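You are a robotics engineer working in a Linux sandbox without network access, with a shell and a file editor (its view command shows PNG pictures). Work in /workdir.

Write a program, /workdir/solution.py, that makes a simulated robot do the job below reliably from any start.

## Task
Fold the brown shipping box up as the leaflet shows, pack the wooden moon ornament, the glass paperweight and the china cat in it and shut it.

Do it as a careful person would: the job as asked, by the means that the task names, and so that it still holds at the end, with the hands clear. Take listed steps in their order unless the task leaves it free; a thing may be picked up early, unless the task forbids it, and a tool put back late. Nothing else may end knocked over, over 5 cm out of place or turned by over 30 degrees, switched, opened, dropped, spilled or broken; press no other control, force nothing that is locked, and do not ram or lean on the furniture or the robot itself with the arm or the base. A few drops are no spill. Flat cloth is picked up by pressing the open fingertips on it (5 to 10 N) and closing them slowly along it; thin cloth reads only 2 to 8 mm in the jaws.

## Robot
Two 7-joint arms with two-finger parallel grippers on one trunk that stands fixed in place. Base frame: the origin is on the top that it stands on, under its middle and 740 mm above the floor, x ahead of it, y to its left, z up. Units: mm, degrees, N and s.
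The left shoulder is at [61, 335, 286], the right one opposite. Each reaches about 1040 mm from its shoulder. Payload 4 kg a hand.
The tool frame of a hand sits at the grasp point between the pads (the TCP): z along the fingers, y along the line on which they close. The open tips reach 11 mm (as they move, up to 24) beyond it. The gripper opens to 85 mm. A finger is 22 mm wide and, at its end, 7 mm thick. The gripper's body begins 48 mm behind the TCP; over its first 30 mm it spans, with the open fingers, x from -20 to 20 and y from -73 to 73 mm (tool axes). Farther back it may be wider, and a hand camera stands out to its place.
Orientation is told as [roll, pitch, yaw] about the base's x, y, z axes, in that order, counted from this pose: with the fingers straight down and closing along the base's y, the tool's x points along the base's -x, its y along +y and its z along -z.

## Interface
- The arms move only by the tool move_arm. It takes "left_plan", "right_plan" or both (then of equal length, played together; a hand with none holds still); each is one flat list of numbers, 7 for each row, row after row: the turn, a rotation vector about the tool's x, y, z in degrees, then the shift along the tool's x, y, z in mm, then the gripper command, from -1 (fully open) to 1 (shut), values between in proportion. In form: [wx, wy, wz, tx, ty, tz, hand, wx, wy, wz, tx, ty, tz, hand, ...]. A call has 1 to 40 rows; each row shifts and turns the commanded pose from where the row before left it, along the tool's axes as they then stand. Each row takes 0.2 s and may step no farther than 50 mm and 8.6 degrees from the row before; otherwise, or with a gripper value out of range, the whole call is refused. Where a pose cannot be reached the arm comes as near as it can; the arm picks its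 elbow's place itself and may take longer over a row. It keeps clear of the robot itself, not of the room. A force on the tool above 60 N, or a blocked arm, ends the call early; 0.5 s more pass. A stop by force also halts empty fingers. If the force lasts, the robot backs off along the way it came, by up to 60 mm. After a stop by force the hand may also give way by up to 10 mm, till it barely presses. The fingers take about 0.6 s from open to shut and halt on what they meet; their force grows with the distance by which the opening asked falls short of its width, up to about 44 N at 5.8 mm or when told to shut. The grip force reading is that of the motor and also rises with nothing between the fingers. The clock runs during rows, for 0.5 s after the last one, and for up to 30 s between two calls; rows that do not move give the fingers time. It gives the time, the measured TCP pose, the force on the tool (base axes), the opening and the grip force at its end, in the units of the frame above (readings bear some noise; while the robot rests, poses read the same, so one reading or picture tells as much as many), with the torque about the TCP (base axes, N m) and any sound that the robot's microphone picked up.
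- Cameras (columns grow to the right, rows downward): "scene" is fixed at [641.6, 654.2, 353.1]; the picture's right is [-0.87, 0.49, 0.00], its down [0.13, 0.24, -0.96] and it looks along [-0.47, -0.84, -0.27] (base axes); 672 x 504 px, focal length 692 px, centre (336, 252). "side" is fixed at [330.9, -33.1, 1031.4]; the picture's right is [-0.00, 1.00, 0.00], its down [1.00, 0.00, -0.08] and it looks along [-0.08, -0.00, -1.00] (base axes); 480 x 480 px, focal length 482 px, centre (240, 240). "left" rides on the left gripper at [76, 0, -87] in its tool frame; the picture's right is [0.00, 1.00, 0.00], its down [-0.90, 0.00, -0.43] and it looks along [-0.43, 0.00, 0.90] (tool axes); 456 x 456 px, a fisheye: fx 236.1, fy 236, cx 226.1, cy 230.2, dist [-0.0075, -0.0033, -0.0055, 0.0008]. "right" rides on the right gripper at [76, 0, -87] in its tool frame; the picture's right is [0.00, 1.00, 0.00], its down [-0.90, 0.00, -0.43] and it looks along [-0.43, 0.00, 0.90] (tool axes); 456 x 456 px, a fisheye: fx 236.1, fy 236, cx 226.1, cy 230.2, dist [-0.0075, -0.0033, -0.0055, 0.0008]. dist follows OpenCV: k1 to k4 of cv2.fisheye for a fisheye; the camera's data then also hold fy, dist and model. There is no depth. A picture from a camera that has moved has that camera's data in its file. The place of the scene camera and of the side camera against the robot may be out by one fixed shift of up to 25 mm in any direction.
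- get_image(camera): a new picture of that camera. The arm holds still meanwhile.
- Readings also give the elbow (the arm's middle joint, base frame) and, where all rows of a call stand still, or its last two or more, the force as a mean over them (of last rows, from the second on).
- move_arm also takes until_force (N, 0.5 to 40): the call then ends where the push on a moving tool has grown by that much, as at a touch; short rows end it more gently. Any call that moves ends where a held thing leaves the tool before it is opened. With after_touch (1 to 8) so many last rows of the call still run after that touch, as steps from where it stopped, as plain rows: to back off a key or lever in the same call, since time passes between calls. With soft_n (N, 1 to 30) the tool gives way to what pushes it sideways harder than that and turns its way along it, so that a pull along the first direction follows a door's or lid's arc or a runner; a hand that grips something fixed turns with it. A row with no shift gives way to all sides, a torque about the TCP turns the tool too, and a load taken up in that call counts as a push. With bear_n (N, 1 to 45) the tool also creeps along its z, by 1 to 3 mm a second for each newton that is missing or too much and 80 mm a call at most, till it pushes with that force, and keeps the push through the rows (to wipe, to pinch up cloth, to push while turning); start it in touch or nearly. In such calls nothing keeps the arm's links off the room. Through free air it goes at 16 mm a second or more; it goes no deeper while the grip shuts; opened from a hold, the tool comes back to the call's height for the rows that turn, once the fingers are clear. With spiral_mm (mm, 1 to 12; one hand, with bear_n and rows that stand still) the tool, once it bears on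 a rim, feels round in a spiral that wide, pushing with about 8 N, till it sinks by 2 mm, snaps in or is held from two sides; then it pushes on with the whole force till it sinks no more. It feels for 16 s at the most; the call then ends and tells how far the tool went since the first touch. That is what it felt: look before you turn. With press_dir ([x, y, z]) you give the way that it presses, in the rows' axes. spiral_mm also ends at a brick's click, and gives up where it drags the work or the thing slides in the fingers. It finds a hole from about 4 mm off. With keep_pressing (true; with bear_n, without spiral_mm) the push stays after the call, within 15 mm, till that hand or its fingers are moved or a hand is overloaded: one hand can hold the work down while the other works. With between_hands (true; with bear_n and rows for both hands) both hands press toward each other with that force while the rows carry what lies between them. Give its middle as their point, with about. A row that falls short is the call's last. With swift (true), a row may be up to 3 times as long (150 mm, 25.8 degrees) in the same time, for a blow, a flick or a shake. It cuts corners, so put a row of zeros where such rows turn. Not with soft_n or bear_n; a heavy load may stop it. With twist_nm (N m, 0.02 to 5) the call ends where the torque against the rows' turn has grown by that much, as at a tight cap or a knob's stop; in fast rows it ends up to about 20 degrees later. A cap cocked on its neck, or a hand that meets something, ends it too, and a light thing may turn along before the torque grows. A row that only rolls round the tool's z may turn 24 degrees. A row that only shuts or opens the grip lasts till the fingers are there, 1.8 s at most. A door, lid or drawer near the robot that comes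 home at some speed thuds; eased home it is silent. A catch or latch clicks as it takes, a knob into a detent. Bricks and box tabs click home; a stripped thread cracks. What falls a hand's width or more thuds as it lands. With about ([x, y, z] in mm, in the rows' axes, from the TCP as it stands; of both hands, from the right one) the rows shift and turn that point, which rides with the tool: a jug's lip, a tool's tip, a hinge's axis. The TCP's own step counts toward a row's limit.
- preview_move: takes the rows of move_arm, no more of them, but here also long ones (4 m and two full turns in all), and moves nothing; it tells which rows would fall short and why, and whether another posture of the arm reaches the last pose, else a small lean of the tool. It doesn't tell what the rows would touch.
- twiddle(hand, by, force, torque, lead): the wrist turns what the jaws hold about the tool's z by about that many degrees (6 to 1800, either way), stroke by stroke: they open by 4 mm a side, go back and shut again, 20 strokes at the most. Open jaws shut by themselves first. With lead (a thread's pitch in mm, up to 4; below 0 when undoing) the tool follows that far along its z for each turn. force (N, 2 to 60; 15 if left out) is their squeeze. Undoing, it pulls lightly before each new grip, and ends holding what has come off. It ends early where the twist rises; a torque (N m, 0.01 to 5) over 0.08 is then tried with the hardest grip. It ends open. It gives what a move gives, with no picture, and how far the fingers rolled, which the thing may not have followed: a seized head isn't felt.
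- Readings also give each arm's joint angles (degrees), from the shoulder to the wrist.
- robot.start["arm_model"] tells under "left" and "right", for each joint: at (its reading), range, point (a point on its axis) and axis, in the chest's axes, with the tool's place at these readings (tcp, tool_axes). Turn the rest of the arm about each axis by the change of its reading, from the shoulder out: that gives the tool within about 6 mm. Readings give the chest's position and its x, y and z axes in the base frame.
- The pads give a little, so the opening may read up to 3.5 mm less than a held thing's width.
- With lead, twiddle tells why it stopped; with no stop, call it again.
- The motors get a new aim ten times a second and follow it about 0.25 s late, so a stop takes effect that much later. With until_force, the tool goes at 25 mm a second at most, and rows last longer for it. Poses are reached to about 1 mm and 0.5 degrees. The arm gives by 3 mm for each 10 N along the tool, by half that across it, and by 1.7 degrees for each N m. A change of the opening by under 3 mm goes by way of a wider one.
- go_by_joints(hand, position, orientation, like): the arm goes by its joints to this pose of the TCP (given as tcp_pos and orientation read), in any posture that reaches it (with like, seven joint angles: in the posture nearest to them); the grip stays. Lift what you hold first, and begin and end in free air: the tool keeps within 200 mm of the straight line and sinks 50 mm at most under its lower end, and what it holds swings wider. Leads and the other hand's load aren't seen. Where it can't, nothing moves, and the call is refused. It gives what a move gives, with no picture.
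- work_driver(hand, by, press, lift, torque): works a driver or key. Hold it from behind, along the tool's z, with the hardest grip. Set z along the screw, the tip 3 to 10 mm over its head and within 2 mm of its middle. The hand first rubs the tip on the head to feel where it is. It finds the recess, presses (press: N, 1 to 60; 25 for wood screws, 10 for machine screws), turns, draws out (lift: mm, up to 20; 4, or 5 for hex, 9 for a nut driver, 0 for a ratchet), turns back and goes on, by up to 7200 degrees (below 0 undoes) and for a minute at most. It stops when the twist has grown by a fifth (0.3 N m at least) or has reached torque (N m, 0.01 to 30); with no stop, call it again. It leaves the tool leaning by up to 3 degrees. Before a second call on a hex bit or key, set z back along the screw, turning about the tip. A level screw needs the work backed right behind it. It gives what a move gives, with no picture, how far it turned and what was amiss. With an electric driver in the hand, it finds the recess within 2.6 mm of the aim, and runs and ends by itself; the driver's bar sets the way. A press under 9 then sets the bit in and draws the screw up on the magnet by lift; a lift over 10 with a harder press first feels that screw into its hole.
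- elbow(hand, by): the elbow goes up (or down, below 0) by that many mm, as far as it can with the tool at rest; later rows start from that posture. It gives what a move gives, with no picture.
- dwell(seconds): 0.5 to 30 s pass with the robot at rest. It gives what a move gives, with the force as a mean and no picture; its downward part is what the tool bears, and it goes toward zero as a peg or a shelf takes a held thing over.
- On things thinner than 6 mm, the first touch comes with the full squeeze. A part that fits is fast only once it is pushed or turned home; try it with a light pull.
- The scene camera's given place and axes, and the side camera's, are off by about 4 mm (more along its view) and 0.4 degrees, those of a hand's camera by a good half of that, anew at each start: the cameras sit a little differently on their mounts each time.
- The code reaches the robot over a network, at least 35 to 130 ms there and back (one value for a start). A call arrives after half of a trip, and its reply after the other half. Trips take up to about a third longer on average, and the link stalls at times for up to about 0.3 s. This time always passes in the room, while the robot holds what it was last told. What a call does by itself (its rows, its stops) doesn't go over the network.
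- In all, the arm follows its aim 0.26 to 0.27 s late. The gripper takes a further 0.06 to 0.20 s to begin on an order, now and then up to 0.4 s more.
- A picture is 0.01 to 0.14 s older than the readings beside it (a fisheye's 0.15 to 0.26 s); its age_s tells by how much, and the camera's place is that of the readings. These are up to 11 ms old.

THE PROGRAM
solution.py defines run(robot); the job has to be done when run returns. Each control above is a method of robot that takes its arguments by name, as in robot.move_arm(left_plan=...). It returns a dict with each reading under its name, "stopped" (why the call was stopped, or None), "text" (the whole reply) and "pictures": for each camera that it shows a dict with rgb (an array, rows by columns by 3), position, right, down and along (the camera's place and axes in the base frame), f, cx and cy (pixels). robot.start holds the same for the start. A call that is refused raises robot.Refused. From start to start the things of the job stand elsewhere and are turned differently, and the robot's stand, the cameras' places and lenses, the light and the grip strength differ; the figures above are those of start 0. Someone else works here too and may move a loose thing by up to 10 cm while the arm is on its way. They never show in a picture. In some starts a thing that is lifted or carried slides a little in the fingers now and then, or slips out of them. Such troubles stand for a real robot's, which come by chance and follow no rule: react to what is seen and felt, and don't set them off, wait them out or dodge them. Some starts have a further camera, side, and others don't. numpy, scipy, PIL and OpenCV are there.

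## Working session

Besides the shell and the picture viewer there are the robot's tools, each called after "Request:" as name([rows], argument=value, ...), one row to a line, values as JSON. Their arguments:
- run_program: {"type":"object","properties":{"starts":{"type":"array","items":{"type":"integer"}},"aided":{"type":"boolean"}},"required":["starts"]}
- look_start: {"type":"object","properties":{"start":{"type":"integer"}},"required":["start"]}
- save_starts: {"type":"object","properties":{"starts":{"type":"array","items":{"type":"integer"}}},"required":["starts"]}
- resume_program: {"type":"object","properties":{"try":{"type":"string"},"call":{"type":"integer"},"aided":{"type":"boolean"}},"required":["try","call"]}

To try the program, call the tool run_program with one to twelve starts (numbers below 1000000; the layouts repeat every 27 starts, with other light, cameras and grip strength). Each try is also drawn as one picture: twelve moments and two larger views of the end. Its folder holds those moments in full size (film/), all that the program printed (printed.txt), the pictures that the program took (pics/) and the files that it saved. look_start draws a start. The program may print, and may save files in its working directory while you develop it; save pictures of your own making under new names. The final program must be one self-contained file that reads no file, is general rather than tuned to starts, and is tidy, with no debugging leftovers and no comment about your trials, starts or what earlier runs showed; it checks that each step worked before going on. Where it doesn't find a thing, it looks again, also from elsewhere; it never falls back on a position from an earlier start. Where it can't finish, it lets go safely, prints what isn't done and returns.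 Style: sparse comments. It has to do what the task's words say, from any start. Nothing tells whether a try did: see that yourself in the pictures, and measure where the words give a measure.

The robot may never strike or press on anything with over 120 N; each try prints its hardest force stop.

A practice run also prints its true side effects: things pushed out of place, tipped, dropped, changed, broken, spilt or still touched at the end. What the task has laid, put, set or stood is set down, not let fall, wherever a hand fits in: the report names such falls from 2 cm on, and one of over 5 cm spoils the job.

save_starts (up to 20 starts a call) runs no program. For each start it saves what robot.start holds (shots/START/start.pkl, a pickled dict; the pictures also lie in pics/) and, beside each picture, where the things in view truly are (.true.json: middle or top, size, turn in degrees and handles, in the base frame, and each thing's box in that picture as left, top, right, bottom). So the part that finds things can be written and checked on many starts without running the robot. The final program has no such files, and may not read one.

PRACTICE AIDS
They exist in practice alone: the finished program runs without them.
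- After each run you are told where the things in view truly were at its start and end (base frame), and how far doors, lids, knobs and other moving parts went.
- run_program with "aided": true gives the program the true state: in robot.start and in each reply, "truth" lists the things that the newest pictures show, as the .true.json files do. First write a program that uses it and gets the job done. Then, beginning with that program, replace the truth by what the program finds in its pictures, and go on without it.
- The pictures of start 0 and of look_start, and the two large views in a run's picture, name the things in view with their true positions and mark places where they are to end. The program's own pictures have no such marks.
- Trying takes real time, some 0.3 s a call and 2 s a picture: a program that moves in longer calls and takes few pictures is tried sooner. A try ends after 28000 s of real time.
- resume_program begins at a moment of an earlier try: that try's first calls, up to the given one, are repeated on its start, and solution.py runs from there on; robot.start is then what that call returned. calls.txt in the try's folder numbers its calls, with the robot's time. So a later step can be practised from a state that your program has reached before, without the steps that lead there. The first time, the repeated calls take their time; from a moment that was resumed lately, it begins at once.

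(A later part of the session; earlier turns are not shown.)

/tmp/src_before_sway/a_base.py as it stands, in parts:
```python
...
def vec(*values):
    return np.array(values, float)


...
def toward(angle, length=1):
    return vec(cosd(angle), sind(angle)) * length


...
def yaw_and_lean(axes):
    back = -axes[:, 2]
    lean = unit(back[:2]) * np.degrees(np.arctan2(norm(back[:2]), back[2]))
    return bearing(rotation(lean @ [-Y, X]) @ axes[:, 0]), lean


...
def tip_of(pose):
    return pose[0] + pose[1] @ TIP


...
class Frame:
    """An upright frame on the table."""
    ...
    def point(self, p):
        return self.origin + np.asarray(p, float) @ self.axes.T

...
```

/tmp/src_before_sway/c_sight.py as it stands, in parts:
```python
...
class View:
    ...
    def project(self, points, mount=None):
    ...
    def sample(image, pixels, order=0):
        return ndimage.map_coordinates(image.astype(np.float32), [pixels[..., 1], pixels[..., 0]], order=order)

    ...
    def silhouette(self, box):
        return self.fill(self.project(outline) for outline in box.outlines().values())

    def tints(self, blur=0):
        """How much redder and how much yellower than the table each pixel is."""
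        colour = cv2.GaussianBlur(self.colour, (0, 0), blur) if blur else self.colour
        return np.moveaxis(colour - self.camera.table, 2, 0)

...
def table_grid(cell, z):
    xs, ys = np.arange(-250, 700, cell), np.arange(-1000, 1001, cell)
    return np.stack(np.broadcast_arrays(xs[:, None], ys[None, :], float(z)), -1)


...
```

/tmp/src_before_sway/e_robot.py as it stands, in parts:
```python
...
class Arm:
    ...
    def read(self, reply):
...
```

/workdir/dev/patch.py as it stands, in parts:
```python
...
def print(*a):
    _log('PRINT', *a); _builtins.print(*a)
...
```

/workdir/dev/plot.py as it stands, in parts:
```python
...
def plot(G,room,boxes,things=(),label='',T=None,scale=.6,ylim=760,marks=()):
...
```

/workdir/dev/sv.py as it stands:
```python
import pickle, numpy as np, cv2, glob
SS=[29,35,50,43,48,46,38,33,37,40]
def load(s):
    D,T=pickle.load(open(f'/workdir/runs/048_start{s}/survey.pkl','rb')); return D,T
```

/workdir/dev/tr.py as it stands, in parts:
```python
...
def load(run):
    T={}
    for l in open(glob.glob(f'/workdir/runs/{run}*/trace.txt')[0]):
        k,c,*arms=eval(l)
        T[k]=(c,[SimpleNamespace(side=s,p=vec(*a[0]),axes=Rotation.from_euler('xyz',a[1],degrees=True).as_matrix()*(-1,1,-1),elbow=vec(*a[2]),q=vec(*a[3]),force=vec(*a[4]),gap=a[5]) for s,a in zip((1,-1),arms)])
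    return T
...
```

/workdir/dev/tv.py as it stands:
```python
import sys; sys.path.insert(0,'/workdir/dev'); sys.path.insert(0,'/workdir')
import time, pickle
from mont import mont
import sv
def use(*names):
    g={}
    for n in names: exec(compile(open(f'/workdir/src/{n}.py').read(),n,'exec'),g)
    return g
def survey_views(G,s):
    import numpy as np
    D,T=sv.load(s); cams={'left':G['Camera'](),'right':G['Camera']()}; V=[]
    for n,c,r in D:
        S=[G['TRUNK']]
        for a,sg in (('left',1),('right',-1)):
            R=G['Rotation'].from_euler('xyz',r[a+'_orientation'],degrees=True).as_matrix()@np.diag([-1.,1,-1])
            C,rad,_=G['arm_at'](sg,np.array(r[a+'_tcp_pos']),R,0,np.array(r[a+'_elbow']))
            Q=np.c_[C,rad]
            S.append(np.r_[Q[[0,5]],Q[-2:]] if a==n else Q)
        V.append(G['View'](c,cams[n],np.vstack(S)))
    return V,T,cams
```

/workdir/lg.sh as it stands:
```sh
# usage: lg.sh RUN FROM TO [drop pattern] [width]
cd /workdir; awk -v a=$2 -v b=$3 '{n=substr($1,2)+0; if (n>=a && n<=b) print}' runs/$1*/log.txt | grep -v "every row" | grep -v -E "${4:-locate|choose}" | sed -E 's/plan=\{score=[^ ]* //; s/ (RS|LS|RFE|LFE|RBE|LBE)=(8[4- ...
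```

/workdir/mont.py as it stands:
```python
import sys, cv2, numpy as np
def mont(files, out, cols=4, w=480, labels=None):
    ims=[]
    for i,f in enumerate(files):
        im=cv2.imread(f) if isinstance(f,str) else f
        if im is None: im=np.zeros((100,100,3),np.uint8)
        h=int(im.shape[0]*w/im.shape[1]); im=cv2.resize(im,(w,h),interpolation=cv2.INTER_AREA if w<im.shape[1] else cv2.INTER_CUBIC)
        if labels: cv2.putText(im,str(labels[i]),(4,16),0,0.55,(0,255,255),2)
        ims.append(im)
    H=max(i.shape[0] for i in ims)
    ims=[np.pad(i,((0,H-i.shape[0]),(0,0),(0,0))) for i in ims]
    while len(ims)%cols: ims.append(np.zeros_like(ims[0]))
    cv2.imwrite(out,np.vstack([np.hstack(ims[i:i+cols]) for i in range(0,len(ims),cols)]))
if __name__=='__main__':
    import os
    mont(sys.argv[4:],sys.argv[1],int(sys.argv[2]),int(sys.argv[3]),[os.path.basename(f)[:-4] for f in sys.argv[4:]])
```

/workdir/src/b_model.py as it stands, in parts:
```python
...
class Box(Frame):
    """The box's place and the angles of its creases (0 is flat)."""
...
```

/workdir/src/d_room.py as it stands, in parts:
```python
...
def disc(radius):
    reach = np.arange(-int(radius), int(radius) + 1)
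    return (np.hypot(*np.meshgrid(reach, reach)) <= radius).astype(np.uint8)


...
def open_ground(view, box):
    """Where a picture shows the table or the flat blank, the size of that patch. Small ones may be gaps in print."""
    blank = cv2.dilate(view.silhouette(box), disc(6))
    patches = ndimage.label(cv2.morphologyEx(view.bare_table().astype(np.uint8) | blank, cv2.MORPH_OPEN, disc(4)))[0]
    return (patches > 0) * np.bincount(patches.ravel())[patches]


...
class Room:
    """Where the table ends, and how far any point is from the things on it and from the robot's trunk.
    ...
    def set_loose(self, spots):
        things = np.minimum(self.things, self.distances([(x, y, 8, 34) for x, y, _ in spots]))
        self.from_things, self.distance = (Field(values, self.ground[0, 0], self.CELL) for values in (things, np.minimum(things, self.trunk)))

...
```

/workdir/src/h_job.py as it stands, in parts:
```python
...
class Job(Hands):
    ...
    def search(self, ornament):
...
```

```bash
cd /workdir; grep -n -E "options|slide|carry|PRINT|grasp" runs/082_start127/log.txt | sed -E 's/^[0-9]*://; s/plan=\{score=[^ ]* //' | cut -c1-170 | tail -32 | head -22; echo; bash lg.sh 082_start120 560 720 "locate|choose|options" 170 | grep -B8 -A6 "force on the tool" | head -40
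```

```text
#692 1013s carry margin=-1.4 side=-1 work={yaw=180 lean=0} help={spot=1}} yaw=90 
#715 1047s grasp gap=48.0 force=(-0,0,2) 
#716 1048s PRINT While packing the wooden moon ornament: there is no free way for the hands.
#721 1054s options step=packing the wooden moon ornament least=40.3 now=40.3 best=() 
#721 1054s carry margin=-4.8 side=-1 work={yaw=0 lean=0} help={spot=1}} yaw=75 
#728 1072s grasp gap=48.0 force=(-0,-0,0) 
#729 1073s PRINT While packing the wooden moon ornament: there is no free way for the hands.
#734 1078s options step=packing the wooden moon ornament least=39.2 now=39.2 best=() 
#734 1078s carry margin=-4.2 side=-1 work={yaw=0 lean=0} help={spot=1}} yaw=90 
#741 1096s grasp gap=48.4 force=(0,-0,0) 
#742 1098s PRINT While packing the wooden moon ornament: there is no free way for the hands.
#747 1103s options step=packing the wooden moon ornament least=40.6 now=40.6 best=() 
#747 1103s carry margin=-4.9 side=-1 work={yaw=0 lean=0} help={spot=1}} yaw=90 
#754 1122s grasp gap=48.3 force=(0,-0,-0) 
#755 1124s PRINT While packing the wooden moon ornament: there is no free way for the hands.
#760 1129s options step=packing the wooden moon ornament least=35.2 now=35.2 best=() 
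#760 1129s carry margin=-2.2 side=-1 work={yaw=0 lean=0} help={spot=1}} yaw=90 
#767 1148s grasp gap=48.3 force=(0,-0,1) 
#768 1149s PRINT While packing the wooden moon ornament: there is no free way for the hands.
#773 1154s options step=packing the wooden moon ornament least=36.5 now=36.5 best=() 
#773 1154s carry margin=-2.8 side=-1 work={yaw=0 lean=0} help={spot=1}} yaw=90 
#781 1175s grasp gap=48.5 force=(0,0,0) 

#613 976s grasp gap=47.6 force=(0,-0,0) 
#629 1003s set z=0.40 gap=47.6 
#633 1006s sight name=glass paperweight share=0.89 place=[221 -45 5] TRUE [219.0, -38.0, 19.0] -2.0 0
#633 1006s DONE packing the glass paperweight [207 16 -58.8 RFE=81 LFE=81 LBE=83 FW=89 WT=71 IW=92 BW=42 FL=96 RW=48 LW=47] TRUE [206 16 -59.0 FW=89 WT=85 IW=94 BW=42 FL=
#633 1006s carry margin=20.0 side=-1 work={yaw=180 lean=12} help={spot=0}} yaw=180 
#642 1030s sight name=china cat share=0.91 place=[50 -561 126] TRUE [49.0, -558.0, 14.0] -64.0 0
#644 1032s sight name=china cat share=0.94 place=[51 -561 118] TRUE [49.0, -558.0, 14.0] -64.0 0
#646 1037s grasp gap=39.2 force=(-0,-0,0) 
#649 1041s STOP stopped in row 4 (right hand): the force on the tool passed its limit at 60 N (the readings are from after the stop); the commanded pose is now the measur
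#649 1041s PRINT While packing the china cat: stopped in row 4 (right hand): the force on the tool passed its limit at 60 N (the readings are from after the stop); the co
#653 1044s sight name=china cat share=0.78 place=[54 -587 148] TRUE [52.0, -586.0, 14.0] -26.0 0
#653 1044s FAILED packing the china cat [208 18 -59.0 RFE=81 LFE=81 LBE=83 FW=88 WT=70 IW=93 BW=43 FL=96 RW=49 LW=48] TRUE [206 16 -59.0 FW=89 WT=85 IW=94 BW=42 FL=96 RW=
#653 1044s carry margin=20.0 side=-1 work={yaw=0 lean=12} help={spot=0}} yaw=180 
#656 1054s sight name=china cat share=0.92 place=[54 -587 162] TRUE [52.0, -586.0, 14.0] -26.0 0
#658 1056s sight name=china cat share=0.90 place=[54 -587 156] TRUE [52.0, -586.0, 14.0] -26.0 0
#660 1060s grasp gap=38.9 force=(0,0,0) 
```

```bash
cd /workdir; grep -n -B7 -A4 "held thing left" runs/082_start118/log.txt | grep -A12 -B8 "While packing" | grep -v -E "locate|choose|options" | sed -E 's/^[0-9]*[-:]//; s/plan=\{score=[^ ]* //' | cut -c1-170; grep -h -B3 "out of reach" runs/082_start131/log.txt | cut -c1-250
```

```text
#682 1111s sight name=wooden moon ornament share=0.88 place=[416 258 33] TRUE [418.0, 254.0, 17.0] 31.0 0
#682 1111s DONE packing the wooden moon ornament [375 295 121.8 RS=93 LS=89 RFE=95 LFE=83 RBE=85 LBE=82 FW=89 WT=73 IW=94 BW=41 FL=99 RW=43 LW=47] TRUE [375 295 122.0 RS=
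#682 1111s carry margin=20.0 side=-1 work={yaw=180 lean=34} help={spot=1}} yaw=345 
#693 1135s sight name=glass paperweight share=0.91 place=[87 -596 4] TRUE [90.0, -595.0, 16.0] 66.0 0
#695 1137s sight name=glass paperweight share=0.90 place=[86 -596 6] TRUE [90.0, -595.0, 16.0] 66.0 0
#697 1141s grasp gap=48.1 force=(0,-0,0) 
#700 1146s STOP stopped in row 10 (right hand): the held thing left the tool; the commanded pose is now the measured one
#700 1146s PRINT While packing the glass paperweight: stopped in row 10 (right hand): the held thing left the tool; the commanded pose is now the measured one.
#703 1147s sight name=glass paperweight share=0.85 place=[165 -493 0] TRUE [169.0, -489.0, 16.0] 83.0 0
#703 1147s FAILED packing the glass paperweight [378 293 121.2 RS=89 LS=94 RFE=95 LFE=81 RBE=85 LBE=82 FW=87 WT=72 IW=93 BW=41 FL=99 RW=43 LW=50] TRUE [375 295 122.0 RS=9
-
#736 1201s carry margin=10.2 side=-1 work={yaw=180 lean=24} help={spot=1}} yaw=180 
#742 1217s sight name=china cat share=0.85 place=[-12 -582 152] TRUE [-13.0, -582.0, 14.0] 134.0 0
#742 1217s carry margin=10.2 side=-1 work={yaw=180 lean=24} help={spot=1}} yaw=180 
#745 1219s sight name=china cat share=0.86 place=[-12 -582 152] TRUE [-13.0, -582.0, 14.0] 134.0 0
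#747 1221s sight name=china cat share=0.87 place=[-14 -582 158] TRUE [-13.0, -582.0, 14.0] 134.0 0
#749 1226s grasp gap=38.9 force=(0,-0,1) 
#752 1230s STOP stopped in row 10 (right hand): the held thing left the tool; the commanded pose is now the measured one
#752 1230s PRINT While packing the china cat: stopped in row 10 (right hand): the held thing left the tool; the commanded pose is now the measured one.
#756 1233s sight name=china cat share=0.90 place=[80 -511 128] TRUE [79.0, -510.0, 14.0] 100.0 0
#756 1233s FAILED packing the china cat [379 293 121.0 RS=88 LS=95 RFE=95 LFE=80 RBE=86 LBE=82 FW=87 WT=72 IW=93 BW=41 FL=99 RW=42 LW=52] TRUE [376 295 122.0 RS=90 LS=89 
#269 451s preview_move right hand would fall short: row 5 (row 5: the arm would meet the robot's body; short by 8.0 mm and 3.0 degrees; no clear posture reaches the last pose from here; it does with the tool turned by [-1.0, 15.0, 0.0] degrees about 
#275 458s preview_move right hand would fall short: row 12 (row 12: the arm would meet the robot's body; short by 9.0 mm and 2.0 degrees; no clear posture reaches the last pose from here; it does with the tool turned by [-1.0, 15.0, 0.0] degrees abou
#284 468s preview_move right hand would fall short: row 10 (row 10: the arm would meet the robot's body; short by 7.0 mm and 1.0 degrees; no clear posture reaches the last pose from here; it does with the tool turned by [-1.0, 15.0, 0.0] degrees abou
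#285 471s move_arm right hand out of reach, approached as far as the arm can: row 10 (row 10: the arm would meet the robot's body; short by 7.0 mm and 1.0 degrees)
#286 471s move_arm right hand out of reach, approached as far as the arm can: row 1 (row 1: the arm would meet the robot's body; short by 7.0 mm and 1.0 degrees)
#289 474s locate box=[40 -19 49.8 LS=93 LFE=-32 LBE=-29] share=0.97 TRUE [41 -18 50.0 LS=90 LFE=-30 LBE=-30]
#290 474s preview_move right hand would fall short: row 1, 2, 3 (row 1: the arm would meet the robot's body; short by 6.0 mm and 1.0 degrees; another posture of the arm reaches the last pose)
#290 474s slide place=(10,-120,5) stop=(10,-120,5) plan={score=-13.0 margin=-8.8 side=-1 work={spot=(-97,0) turn=0 lean=0} help={spot=0}} 
#291 475s move_arm right hand out of reach, approached as far as the arm can: row 1 (row 1: the arm would meet the robot's body; short by 11.0 mm and 0.0 degrees)
#292 476s move_arm right hand out of reach, approached as far as the arm can: row 1 (row 1: the arm would meet the robot's body; short by 28.0 mm and 1.0 degrees)
#292 476s PRINT Looking again, as a pose was out of reach.
```

```bash
cd /workdir/dev; cat tr.py | head -20; python3 tr.py 082_start120 645 646 647 648 649 650 651; sed -n 646,651p ../runs/082_start120/calls.txt; grep "^#64[6-9]" ../runs/082_start120/log.txt | cut -c1-400
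```

```text
"""python3 tr.py RUN CALL... : poses, model gaps at these calls"""
from tv import *
import glob
G=use('a_base','b_model'); globals().update(G)
np.set_printoptions(precision=0,suppress=True,linewidth=200)
NAMES=['tip','f1','f2','knuckle','cam']*2+['body','b110','b150','camera','w200','w255','wrist','fore1','fore2','fore3','elbow','up1','up2','up3']
def load(run):
    T={}
    for l in open(glob.glob(f'/workdir/runs/{run}*/trace.txt')[0]):
        k,c,*arms=eval(l)
        T[k]=(c,[SimpleNamespace(side=s,p=vec(*a[0]),axes=Rotation.from_euler('xyz',a[1],degrees=True).as_matrix()*(-1,1,-1),elbow=vec(*a[2]),q=vec(*a[3]),force=vec(*a[4]),gap=a[5]) for s,a in zip((1,-1),arms)])
    return T
def pairs(arms,real=True,n=3):
    (A,a,_),(B,b,_)=[arm_at(x.side,x.p,x.axes,x.gap,x.elbow if real else None) for x in arms]
    D=norm(A[:,None]-B)-a[:,None]-b
    return ' '.join(f'{NAMES[i]}-{NAMES[j]} {D[i,j]:.0f}' for i,j in zip(*np.unravel_index(np.argsort(D,None)[:n],D.shape)))
if __name__=='__main__':
    T=load(sys.argv[1])
    for k in map(int,sys.argv[2:]):
        if k not in T: continue
646 1036.9 s move_arm
647 1038.8 s move_arm
648 1039.4 s preview_move
649 1040.7 s move_arm
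650 1042.5 s move_arm
651 1044.0 s move_arm
#646 1037s grasp gap=39.2 force=(-0,-0,0) 
#649 1041s STOP stopped in row 4 (right hand): the force on the tool passed its limit at 60 N (the readings are from after the stop); the commanded pose is now the measured one
#649 1041s PRINT While packing the china cat: stopped in row 4 (right hand): the force on the tool passed its limit at 60 N (the readings are from after the stop); the commanded pose is now the measured one.Traceback (most recent call last):
  File "/workdir/dev/tr.py", line 21, in <module>
    c,arms=T[k]; print(k,c,'real:',pairs(arms),'| top:',pairs(arms,False,1))
                                   ~~~~~^^^^^^
  File "/workdir/dev/tr.py", line 14, in pairs
    (A,a,_),(B,b,_)=[arm_at(x.side,x.p,x.axes,x.gap,x.elbow if real else None) for x in arms]
    ^^^^^^^
ValueError: too many values to unpack (expected 3)
```

```bash
cd /workdir/dev; sed -i 's/(A,a,_),(B,b,_)=/(A,a,*_),(B,b,*_)=/' tr.py; python3 - <<'EOF'
from tr import *
T=load('082_start120')
for k in range(644,668):
    if k in T:
        x=T[k][1][1]; y,l=yaw_and_lean(x.axes); print(k,T[k][0],tip_of((x.p,x.axes)),round(y),l,'q',x.q,'F',x.force,x.gap,'el',x.elbow)
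EOF
grep -h "truly, at the start" /dev/null; python3 - <<'EOF'
import pickle
D=pickle.load(open('/workdir/runs/082_start120/look653.pkl','rb'))
for n,t in D['truth'].items():
    if 'box' not in n: print(n,t['centre'],t.get('size'))
EOF
```

```text
645 move_arm [  48. -559.    1.] -54 [  7. -10.] q [-79.  34.   7. 137.   7.  20.  25.] F [ 0. -0. -1.] 78.5 el [  99. -562.  638.]
646 move_arm [  48. -559.    1.] -54 [  7. -10.] q [-79.  33.   7. 137.   7.  21.  25.] F [ 0. -0. -0.] 39.2 el [  98. -559.  640.]
647 move_arm [  48. -559.   21.] -54 [  7. -10.] q [-79.  30.   7. 136.   7.  25.  25.] F [-0.  0.  9.] 23.6 el [  92. -538.  651.]
649 move_arm [  62. -594.   25.] -40 [ 7. -6.] q [-80.  29.   3. 133.  11.  24.  33.] F [ 0. -1. -0.] 0.1 el [  90. -531.  652.]
650 move_arm [  62. -594.   25.] -40 [ 7. -5.] q [-80.  29.   3. 134.  11.  24.  33.] F [-0.  0. -0.] 14.2 el [  90. -531.  652.]
651 move_arm [  61. -594.  112.] -40 [ 7. -5.] q [-82.  15.   1. 128.   8.  44.  37.] F [ 0.  1. -1.] 14.2 el [  68. -436.  693.]
655 move_arm [  52. -586.   87.] -32 [10. -6.] q [-80.  19.   1. 131.  14.  39.  37.] F [ 1. -1.  0.] 77.8 el [  80. -465.  683.]
657 move_arm [  50. -587.   44.] -18 [11. -4.] q [-78.  25.   2. 135.  22.  27.  41.] F [-0. -1.  0.] 77.8 el [  94. -508.  666.]
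659 move_arm [  51. -587.    1.] -18 [11. -4.] q [-74.  33.   6. 137.  25.  17.  37.] F [-1.  0. -1.] 77.8 el [ 117. -554.  636.]
660 move_arm [  51. -587.    2.] -18 [11. -4.] q [-74.  33.   6. 137.  25.  17.  37.] F [0. 0. 0.] 38.9 el [ 117. -554.  636.]
661 move_arm [  52. -586.   18.] -18 [11. -4.] q [-75.  30.   4. 137.  24.  21.  38.] F [-0.  1.  0.] 38.9 el [ 107. -533.  649.]
663 move_arm [ 224. -292.  204.] -96 [18.  5.] q [ -20.    5.  -35.  122.    2.   72. -113.] F [-1. -1.  0.] 38.9 el [  86. -346.  705.]
664 go_by_joints [ 225. -292.  203.] -96 [18.  5.] q [   9.    3.   -5.  123.    1.   72. -110.] F [ 1. -0. -0.] 38.9 el [  85. -334.  706.]
666 move_arm [233.  38.  65.] -59 [  6. -10.] q [  47.   29.  -12.  118.  -10.   28. -108.] F [ 0.  0. -1.] 38.4 el [ 204. -187.  653.]
667 go_by_joints [234.  37.  66.] -59 [  6. -10.] q [ 56.  28.   0. 118. -22.  30. -96.] F [ 0. -1. -1.] 38.4 el [ 177. -167.  652.]
wooden moon ornament [163.0, 55.0, 17.0] [48.0, 48.0, 28.0]
glass paperweight [219.0, -38.0, 19.0] [48.0, 48.0, 31.0]
china cat [52.0, -586.0, 14.0] [55.0, 40.0, 27.0]
leaflet [391.0, -297.0, 133.0] [420.0, 193.0, 265.0]
wide tower [145.0, -820.0, 47.0] [44.0, 44.0, 93.0]
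model tree [65.0, -820.0, 22.0] [32.0, 32.0, 44.0]
short tower [145.0, -895.0, 28.0] [31.0, 31.0, 55.0]
tall tower [225.0, -895.0, 39.0] [37.0, 37.0, 77.0]
large dome [65.0, -895.0, 30.0] [36.0, 36.0, 60.0]
small dome [-15.0, -895.0, 26.0] [29.0, 29.0, 52.0]
```

```bash
cd /workdir; grep -E "options|slide|carry|survey" runs/082_start127/log.txt | sed -E 's/plan=\{score=[^ ]* //; s/ (work|help)=\{[^}]*\}//g; s/(folding|creasing) the //; s/options step=//' | cut -c1-150 | head -34; cat > dev/rp.py <<'EOF'
"""rp.py RUN CALL : plan view of the room with the box at that state"""
from tv import *
import glob
G=use('a_base','b_model','c_sight','d_room','e_robot','f_plan','g_steps','h_job'); globals().update(G)
from plot import plot
d=glob.glob(f'/workdir/runs/{sys.argv[1]}*')[0]
R=pickle.load(open(d+'/room.pkl','rb')); room=Room(); room.things=R['things'].astype(np.float32)*2-R['off']; room.front,room.rear=R['front'],R['rear']; room.set_loose([])
S=[pickle.load(open(f'{d}/state{int(c):03d}.pkl','rb')) for c in sys.argv[2:]]
cv2.imwrite('/workdir/m1.png',plot(G,room,[Box(*s['box'][0],s['box'][1]) for s in S],[vec(*p[:2],0) for p,_ in S[-1]['things'] if p],sys.argv[1]))
EOF
ls runs/082_start127/state* | xargs -n1 basename | tr '\n' ' '; cd dev; python3 rp.py 082_start127 692
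```

```text
#30 49s survey box=[106 -170 167.5] front=615 things=([120 -602 50],[24 -693 2],[230 -553 164]) true=((119,-602,14),(27,-689,16),(231,-552,14)) TRUE [
#30 49s right side up least=33.7 now=74 best=(((40,120,167),34)) 
#49 95s slide place=(40,120,167) stop=(60,-60,167) margin=12.0 side=-1} 
#67 116s slide place=(40,120,167) stop=(60,-80,171) margin=20.0 side=1} 
#80 130s slide place=(40,120,167) stop=(60,-60,171) margin=20.0 side=1} 
#94 147s slide place=(40,120,167) stop=(60,-40,172) margin=8.2 side=1} 
#122 175s slide place=(40,120,167) stop=(40,120,171) margin=6.9 side=-1} 
#135 192s slide place=(40,120,167) stop=(40,120,175) margin=20.0 side=-1} 
#148 206s slide place=(40,120,167) stop=(40,120,176) margin=20.0 side=-1} 
#200 278s right side up least=33.7 now=74 best=(((210,100,140),34)) 
#226 319s slide place=(210,100,140) stop=(210,100,140) margin=20.0 side=-1} 
#264 378s right front ear in least=33.7 now=33.7 best=() 
#290 419s right front ear in least=33.7 now=38.3 best=() 
#317 461s right front ear in least=33.7 now=35.6 best=() 
#342 500s right front ear in least=33.7 now=74 best=(((170,120,100),34)) 
#352 520s slide place=(170,120,100) stop=(170,120,100) margin=20.0 side=1} 
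#395 579s raising the front least=33.7 now=33.7 best=() 
#433 632s rolling the front over least=33.7 now=53.3 best=(((320,180,132),34)) 
#460 667s slide place=(320,180,132) stop=(320,180,132) margin=19.9 side=-1} 
#505 732s locking the front least=33.7 now=33.7 best=() 
#551 793s right wing least=33.7 now=33.7 best=() 
#575 829s right wing least=33.7 now=33.7 best=() 
#600 866s flap least=33.7 now=33.7 best=() 
#628 914s lifting the lid least=33.7 now=33.7 best=() 
#654 951s raising the back least=33.7 now=39.4 best=(((420,220,110),34)) 
#663 966s slide place=(420,220,110) stop=(420,220,110) margin=20.0 side=1} 
#692 1013s packing the wooden moon ornament least=33.7 now=33.7 best=() 
#692 1013s carry margin=-1.4 side=-1} yaw=90 
#721 1054s packing the wooden moon ornament least=40.3 now=40.3 best=() 
#721 1054s carry margin=-4.8 side=-1} yaw=75 
#734 1078s packing the wooden moon ornament least=39.2 now=39.2 best=() 
#734 1078s carry margin=-4.2 side=-1} yaw=90 
#747 1103s packing the wooden moon ornament least=40.6 now=40.6 best=() 
#747 1103s carry margin=-4.9 side=-1} yaw=90 
state156.pkl state234.pkl state264.pkl state290.pkl state317.pkl state360.pkl state395.pkl state468.pkl state505.pkl state551.pkl state575.pkl state600.pkl state628.pkl state671.pkl state692.pkl state721.pkl state734.pkl state747.pkl state760.pkl state773.pkl state787.pkl state800.pkl 
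```

View /workdir/m1.png

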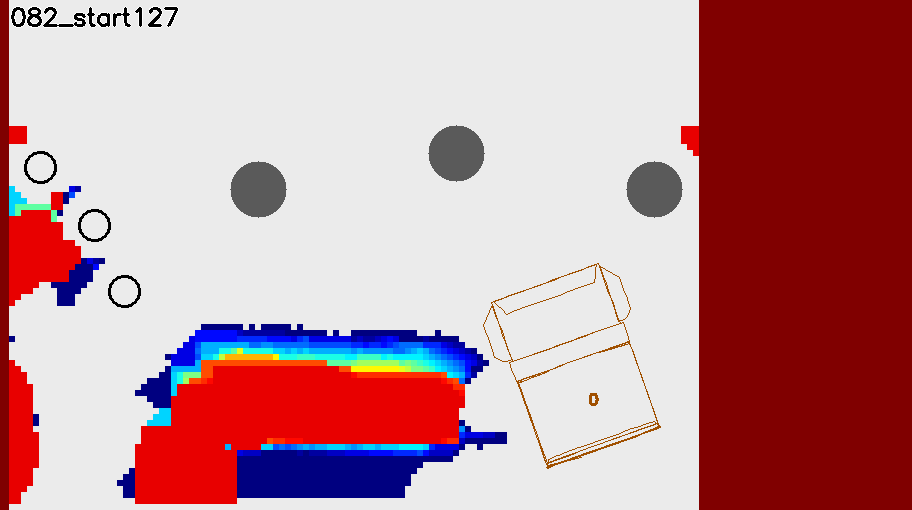

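```bash
cd /workdir; ls runs/082_start127/look0[0-3]* | xargs -n1 basename | tr '\n' ' '; cat > dev/sm.py <<'EOF'
"""sm.py RUN: survey views with open ground marked"""
from lk import *
d=glob.glob(f'/workdir/runs/{sys.argv[1]}*')[0]
end=int(re.search(r'#(\d+) \d+s survey',open(d+'/log.txt').read())[1])
calls=[c for c in sorted(int(f[-7:-4]) for f in glob.glob(d+'/look0*.pkl')) if c<=end]
R=pickle.load(open(d+'/room.pkl','rb')); box=Box(*R['box'])
last=load(sys.argv[1],min(c for c in sorted(int(f[-7:-4]) for f in glob.glob(d+'/look0*.pkl')) if c>end))[0]
cams={v.name:v.camera for v in last}
ims=[];L=[];views=[]
for c in calls:
    for v in load(sys.argv[1],c)[0]:
        v.camera.mount,v.camera.table,v.camera.card=cams[v.name].mount,cams[v.name].table,cams[v.name].card
        views.append(v)
        im=v.lens['rgb'][...,::-1].copy(); g=open_ground(v,box)
        for m,col in ((g>12000,(0,255,0)),((g>2500)&(g<=12000),(0,255,255))):
            cs,_=cv2.findContours((m&v.clear).astype(np.uint8),cv2.RETR_LIST,cv2.CHAIN_APPROX_NONE); cv2.drawContours(im,cs,-1,col,1)
        ims.append(im); L.append(f'{c} {v.name}')
if __name__=='__main__': mont(ims,'/workdir/m1.png',4,456,L)
EOF
cd dev; python3 sm.py 082_start127; sed -n 1,110p ../src/c_sight.py
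```

```text
look012.pkl look017.pkl look021.pkl look025.pkl look030.pkl # Seeing

MOUNT_SPREAD = vec(2.5, 2.5, 3, .005, .005, .005, .01)


class Camera:
    """What is learnt about a hand camera: its true mount and lens scale, the table's colour and the card's redness."""

    def __init__(self):
        self.mount = np.zeros(7)
        self.table, self.card = np.zeros(2), .13


class View:
    """A hand camera's picture as log colour ratios, with a mask of what isn't the robot itself."""

    def __init__(self, picture, camera, spheres):
        self.camera, self.lens, self.place = camera, picture, np.array(picture['position'], float)
        self.axes = np.array([picture[key] for key in ('right', 'down', 'along')], float)
        self.rgb = cv2.GaussianBlur(picture['rgb'].astype(np.float32), (0, 0), .8)
        logs = np.log(self.rgb + 4)
        self.colour = logs[..., :2] - logs[..., 1:]
        self.clear = self.without_robot(spheres)

    def without_robot(self, spheres):
        height, width = self.rgb.shape[:2]
        u, v = np.meshgrid(np.arange(0, width, 2) - self.lens['cx'], np.arange(0, height, 2) - self.lens['cy'])
        angle, around = np.hypot(u, v) / self.lens['f'], np.arctan2(v, u)
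        rays = np.dstack([np.sin(angle) * np.cos(around), np.sin(angle) * np.sin(around), np.cos(angle)]) @ self.axes
        offsets = spheres[:, :3] - self.place
        cones = np.sqrt(np.maximum(1 - (spheres[:, 3] / norm(offsets)) ** 2, 0))
        hidden = cv2.resize((rays @ unit(offsets).T > cones).any(2).astype(np.uint8), (width, height))
        light = self.rgb.max(2)
        patches = ndimage.label(light < min(62, .42 * np.percentile(light, 80)))[0]
        rim = np.unique(np.r_[patches[0], patches[-1], patches[:, 0], patches[:, -1]])
        hidden |= ndimage.binary_fill_holes(np.isin(patches, rim[rim > 0]) & (np.arange(height) > height / 2)[:, None])
        hidden |= np.isin(patches, rim[rim > 0])
        return cv2.dilate(hidden, np.ones((7, 7), np.uint8)) == 0

    def project(self, points, mount=None):
        mount = self.camera.mount if mount is None else mount
        q = (points - self.place) @ self.axes.T - mount[:3]
        q = q + np.cross(mount[3:6], q)
        radius = norm(q[..., :2]) + 1e-9
        angle = np.minimum(np.arctan2(radius, q[..., 2]), 1.5)
        bent = angle * np.polyval([*self.lens['dist'][::-1], 1], angle ** 2) * (1 + mount[6])
        scale = vec(self.lens['f'], self.lens['fy'])
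        return q[..., :2] * (bent / radius)[..., None] * scale + (self.lens['cx'] - .5, self.lens['cy'] - .5)

    @staticmethod
    def sample(image, pixels, order=0):
        return ndimage.map_coordinates(image.astype(np.float32), [pixels[..., 1], pixels[..., 0]], order=order)

    def fill(self, shapes):
        mask = np.zeros(self.clear.shape, np.uint8)
        for pixels in shapes:
            cv2.fillPoly(mask, [np.round(pixels * 16).astype(np.int32)], 1, shift=4)
        return mask

    def silhouette(self, box):
        return self.fill(self.project(outline) for outline in box.outlines().values())

    def tints(self, blur=0):
        """How much redder and how much yellower than the table each pixel is."""
        colour = cv2.GaussianBlur(self.colour, (0, 0), blur) if blur else self.colour
        return np.moveaxis(colour - self.camera.table, 2, 0)

    def card(self):
        red, yellow = self.tints()
        return (red > .055) & (red < .26) & (yellow > .045)

    @cached_property
    def evidence(self):
        """For each pixel, how it speaks for card being there, and for a cut edge being there."""
        sharpness = ndimage.gaussian_gradient_magnitude(np.log(self.rgb.mean(2) + 4), 1.2)
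        redness = self.tints()[0] / self.camera.card
        return self.clear * np.clip(6 * (redness - .72), -1, 1), self.clear * np.minimum(sharpness * 60 - 1, 3)

    def agreement(self, box):
        """How many pixels speak for the box having this shape."""
        edges = np.zeros(self.clear.shape, np.uint8)
        for outline in box.outlines().values():
            pixels = np.round(self.project(outline)).astype(np.int32)
            raised = np.minimum(outline[:, 2], np.roll(outline[:, 2], 1)) > 9
            cv2.polylines(edges, np.stack([pixels, np.roll(pixels, 1, 0)], 1)[raised], False, 1, 3)
        return (self.silhouette(box) * self.evidence[0] + edges * self.evidence[1]).sum()

    def bare_table(self):
        red, yellow = self.tints(1.5)
        smooth = ndimage.gaussian_gradient_magnitude(np.log(self.rgb.mean(2) + 4), 1.2) < .018
        return (np.abs(red) < .045) & (yellow - 1.2 * red > -.034) & (yellow < .13) & smooth


def plan_view(views, masks, points):
    """For each point, the number of views that show it in their mask and the number that show it at all."""
    hits, seen = np.zeros((2, *points.shape[:-1]))
    for view, mask in zip(views, masks):
        found = view.sample(view.clear * (1 + mask), view.project(points))
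        hits += found == 2
        seen += found > 0
    return hits, seen


def table_grid(cell, z):
    xs, ys = np.arange(-250, 700, cell), np.arange(-1000, 1001, cell)
    return np.stack(np.broadcast_arrays(xs[:, None], ys[None, :], float(z)), -1)


def find_box(views, shape, yaws=range(0, 360, 3)):
    """Where the box's plan matches the card-coloured part of the table best, and how well."""
```

View /workdir/m1.png

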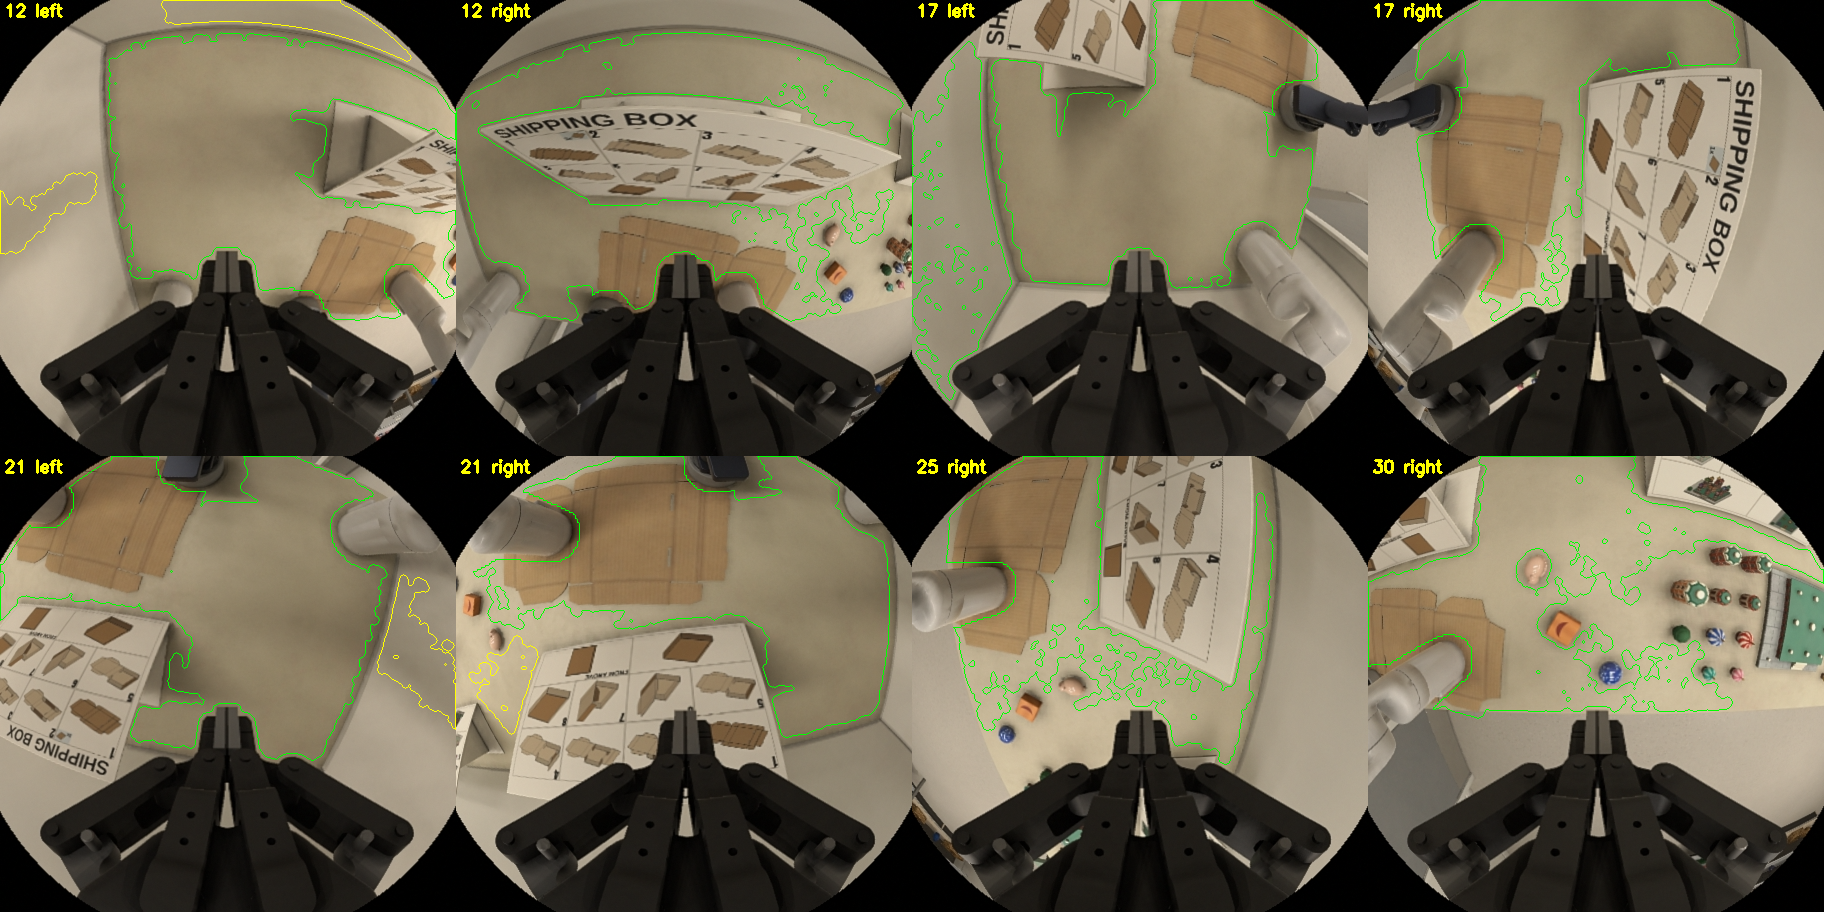

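```bash
cd /workdir; sed -n '/^def learn_colours/,/^def /p' src/c_sight.py; cat > dev/tc.py <<'EOF'
"""table tint against brightness, on table points that are surely bare"""
from lk import *
def survey(run):
    d=glob.glob(f'/workdir/runs/{run}*')[0]
    end=int(re.search(r'#(\d+) \d+s survey',open(d+'/log.txt').read())[1])
    al=sorted(int(f.split('look')[-1][:-4]) for f in glob.glob(d+'/look*.pkl'))
    R=pickle.load(open(d+'/room.pkl','rb'))
    cams={v.name:v.camera for v in load(run,min(c for c in al if c>end))[0]}
    views=[];T={}
    for c in al:
        if c<=end:
            V,_,_,D=load(run,c); T=D['truth']
            for v in V:
                k=cams.get(v.name,v.camera); v.camera.mount,v.camera.table,v.camera.card=k.mount,k.table,k.card; views.append(v)
    return views,Box(*R['box']),R,T
if __name__=='__main__':
    views,box,R,T=survey(sys.argv[1])
    for v in views:
        red,yel=v.tints(1.5); L=v.rgb.mean(2); sm=ndimage.gaussian_gradient_magnitude(np.log(L+4),1.2)<.018
        m=v.clear&sm&(np.abs(red)<.06)&(yel-1.2*red>-.07)&(yel<.13)&(v.sample(np.zeros_like(L),np.zeros((1,2)))[0]==0)
        g=table_grid(10,0); ok=(g[...,0]>-50)&(g[...,0]<290)&(g[...,1]>-760)&(g[...,1]<400)
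        px=v.project(g[ok]); s=v.sample(m,px)>0
        l,r,y=[v.sample(a,px)[s] for a in (L,red,yel)]
        print(v.name,v.camera.table.round(3),' | '.join(f'{a}: {np.median(r[k]):.3f} {np.median((y-1.2*r)[k]):.3f}' for a in range(80,240,20) if (k:=(l>=a)&(l<a+20)).sum()>30))
EOF
cd dev; python3 tc.py 082_start127
```

```text
def learn_colours(views, box=None):
    """Takes the colours from the box and beside it or, lacking one, the table's from the pictures at large."""
    for camera in {view.camera for view in views}:
        table, card = [], [np.zeros((0, 2))]
        for view in (view for view in views if view.camera is camera):
            region, colour = view.clear, cv2.GaussianBlur(view.colour, (0, 0), 1.5)
            if box:
                shape = view.silhouette(box)
                near, far = (cv2.dilate(shape, np.ones((size, size), np.uint8)) for size in (9, 41))
                card.append(colour[region & (shape > 0)])
                region = region & (far > near)
            table.append(colour[region])
        table, card = np.vstack(table), np.vstack(card)
        if box:
            beige = table[:, 1] - 1.2 * table[:, 0]
            table = table[beige > np.percentile(beige, 80) - .025]
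        if len(table) > 200:
            camera.table = np.median(table, 0) + (0, 0 if box else .03)
        if len(card) > 200:
            camera.card = np.clip(np.median(card[:, 0]) - camera.table[0], .09, .17)
left [0.092 0.198] 120: 0.008 0.025 | 140: 0.001 0.014 | 160: -0.004 -0.006 | 180: -0.005 -0.020 | 200: -0.006 -0.018
right [0.09 0.22] 100: 0.010 -0.002 | 120: 0.003 0.006 | 140: -0.008 -0.028 | 160: -0.008 -0.031
left [0.092 0.198] 120: 0.006 0.024 | 140: 0.001 0.017
right [0.09 0.22] 120: 0.000 0.006 | 140: -0.002 0.002 | 160: -0.008 -0.035 | 180: -0.010 -0.032
left [0.092 0.198] 100: 0.015 0.018 | 120: 0.004 0.023 | 140: -0.000 -0.004 | 160: -0.003 -0.016
right [0.09 0.22] 100: 0.011 0.000 | 120: 0.000 0.008 | 140: -0.005 -0.028 | 160: -0.007 -0.033 | 180: -0.007 -0.033
right [0.09 0.22] 120: -0.001 -0.001 | 140: -0.004 -0.025 | 160: -0.008 -0.030 | 180: -0.007 -0.034
right [0.09 0.22] 140: -0.003 -0.018 | 160: -0.005 -0.028 | 180: -0.008 -0.033
```

```bash
cd /workdir; cat > dev/tc2.py <<'EOF'
from tc import *
for d in sorted(glob.glob('/workdir/runs/076*')+glob.glob('/workdir/runs/077*')+glob.glob('/workdir/runs/082*')):
    run=d.split('/')[-1]; views,box,R,T=survey(run); S={k:[] for k in 'trwl'}
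    for v in views:
        red,yel=v.tints(1.5); L=v.rgb.mean(2); sm=ndimage.gaussian_gradient_magnitude(np.log(L+4),1.2)<.018
        b=yel-1.2*red; m=v.clear&sm&(np.abs(red)<.045)&(yel<.13)&(cv2.dilate(v.silhouette(box),disc(6))==0)
        def take(k,P):
            if len(P):
                px=v.project(P); s=v.sample(m,px)>0; S[k].append(v.sample(b,px)[s])
        g=table_grid(10,0); take('t',g[(g[...,0]>-50)&(g[...,0]<230)&(np.abs(g[...,1])<270)])
        take('r',np.array([(*(p[:2]+toward(a,r)),0) for p in R['ornaments'] if p for a in range(0,360,10) for r in (55,70,85)]))
        take('w',np.array([v.place+vec(*toward(a,1000),z) for a in range(0,360,2) for z in range(-350,0,30)]))
        if 'leaflet' in T and abs(T['leaflet']['centre'][1])<500:
            c=T['leaflet']; F=Frame(*c['centre'][:2],c['yaw']); take('l',F.point([(x,-96+z*.36,z) for x in range(-190,191,10) for z in range(20,240,10)]))
    print(run[4:],'L%d'%(int(run.split('start')[1])%27),*[f"{k}:"+' '.join(f'{x*1000:4.0f}' for x in np.percentile(np.concatenate(S[k]),p)) for k,p in (('t',(5,50)),('r',(10,50)),('w',(50,90,98)),('l',(50,90))) if S[k] and len(np.concatenate(S[k]))])
EOF
cd dev; python3 tc2.py
```

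```text
start64 L10 t:   1   20 r:  -1    8 w: -35  -28  -22 l: -27   12
start68 L14 t: -13    2 r: -16   -8 w: -51  -32  -21
start69 L15 t: -19   -5 r: -17   -8 w: -42   37   44 l: -47  -42
start72 L18 t:  -4   11 r: -36  -28 w: -57  -34  -26 l: -61  -39
start76 L22 t: -21  -11 r: -17  -11 w: -46  -39  -34 l: -52  -45
start78 L24 t:  -1   11 r: -28  -21 w: -51  -34  -28 l: -58  -34
start79 L25 t:   3   14 r: -14   -6 w: -44  -35  -27
start80 L26 t: -28   -7 r: -32  -22 w: -66  -44  -34
start81 L0 t: -24   -3 r: -37  -23 w: -67  -48  -30
start82 L1 t: -25   -9 r: -31  -22 w: -60  -41  -32
start83 L2 t:  -1   10 r: -22  -16 w: -53  -43  -33
start84 L3 t: -21  -10 r: -18   -8 w: -44  -38  -34 l: -46  -40
start85 L4 t:  -2    8 r: -22  -15 w: -55  -46  -37
start86 L5 t:  -5    7 r: -35  -29 w: -60  -40  -31 l: -67  -51
start87 L6 t: -27  -14 r: -28  -18 w: -56  -47  -43 l: -59  -53
start88 L7 t:  -2   13 r: -34  -28 w: -58  -34  -24 l: -64  -36
start89 L8 t: -14   -5 r: -13   -6 w: -37   38   44 l: -41   -8
start90 L9 t:  -1   11 r: -23  -17 w: -50  -39  -22
start91 L10 t:  -0   23 r:  -8   -2 w: -37  -27  -19 l: -38    2
start92 L11 t:  -1   13 r:  -8   -1 w: -46  -35  -21
start93 L12 t:   3   14 r: -29  -21 w: -50  -30  -26 l: -57  -40
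start94 L13 t:  -8    1 r: -20  -10 w: -50  -39  -27
start95 L14 t: -10    1 r: -10   -2 w: -51  -35  -19
start96 L15 t: -17   -5 r: -17   -8 w: -47  -35   12 l: -47  -41
start110 L2 t:  -2    8 r: -32  -25 w: -64  -52  -40
start111 L3 t: -18   -6 r: -14   -5 w: -39   40   45 l: -32   39
start113 L5 t:   2   15 r: -19  -13 w: -46  -31  -27 l: -54  -43
start114 L6 t: -37  -13 r: -37  -15 w: -59  -40  -28 l: -59  -42
start116 L8 t: -14   -5 r: -13   -6 w: -40  -33  -29 l: -41   -8
start118 L10 t:  -4   12 r:   2    8 w: -36  -27  -22 l: -33    5
start120 L12 t:   6   20 r: -11   -4 w: -40  -31  -27 l: -42  -22
start123 L15 t: -19   -7 r: -20  -10 w: -46  -38  -32 l: -50  -44
start125 L17 t:  -9    6 r: -34  -25 w: -58  -42  -37
start127 L19 t:  -4   10 r: -36  -30 w: -52  -39  -24 l: -65  -46
start129 L21 t:  -2   13 r: -26  -19 w: -54  -46  -32
start131 L23 t:  -8   -0 r:  -7   -1 w: -32   21   30 l: -35    9
```

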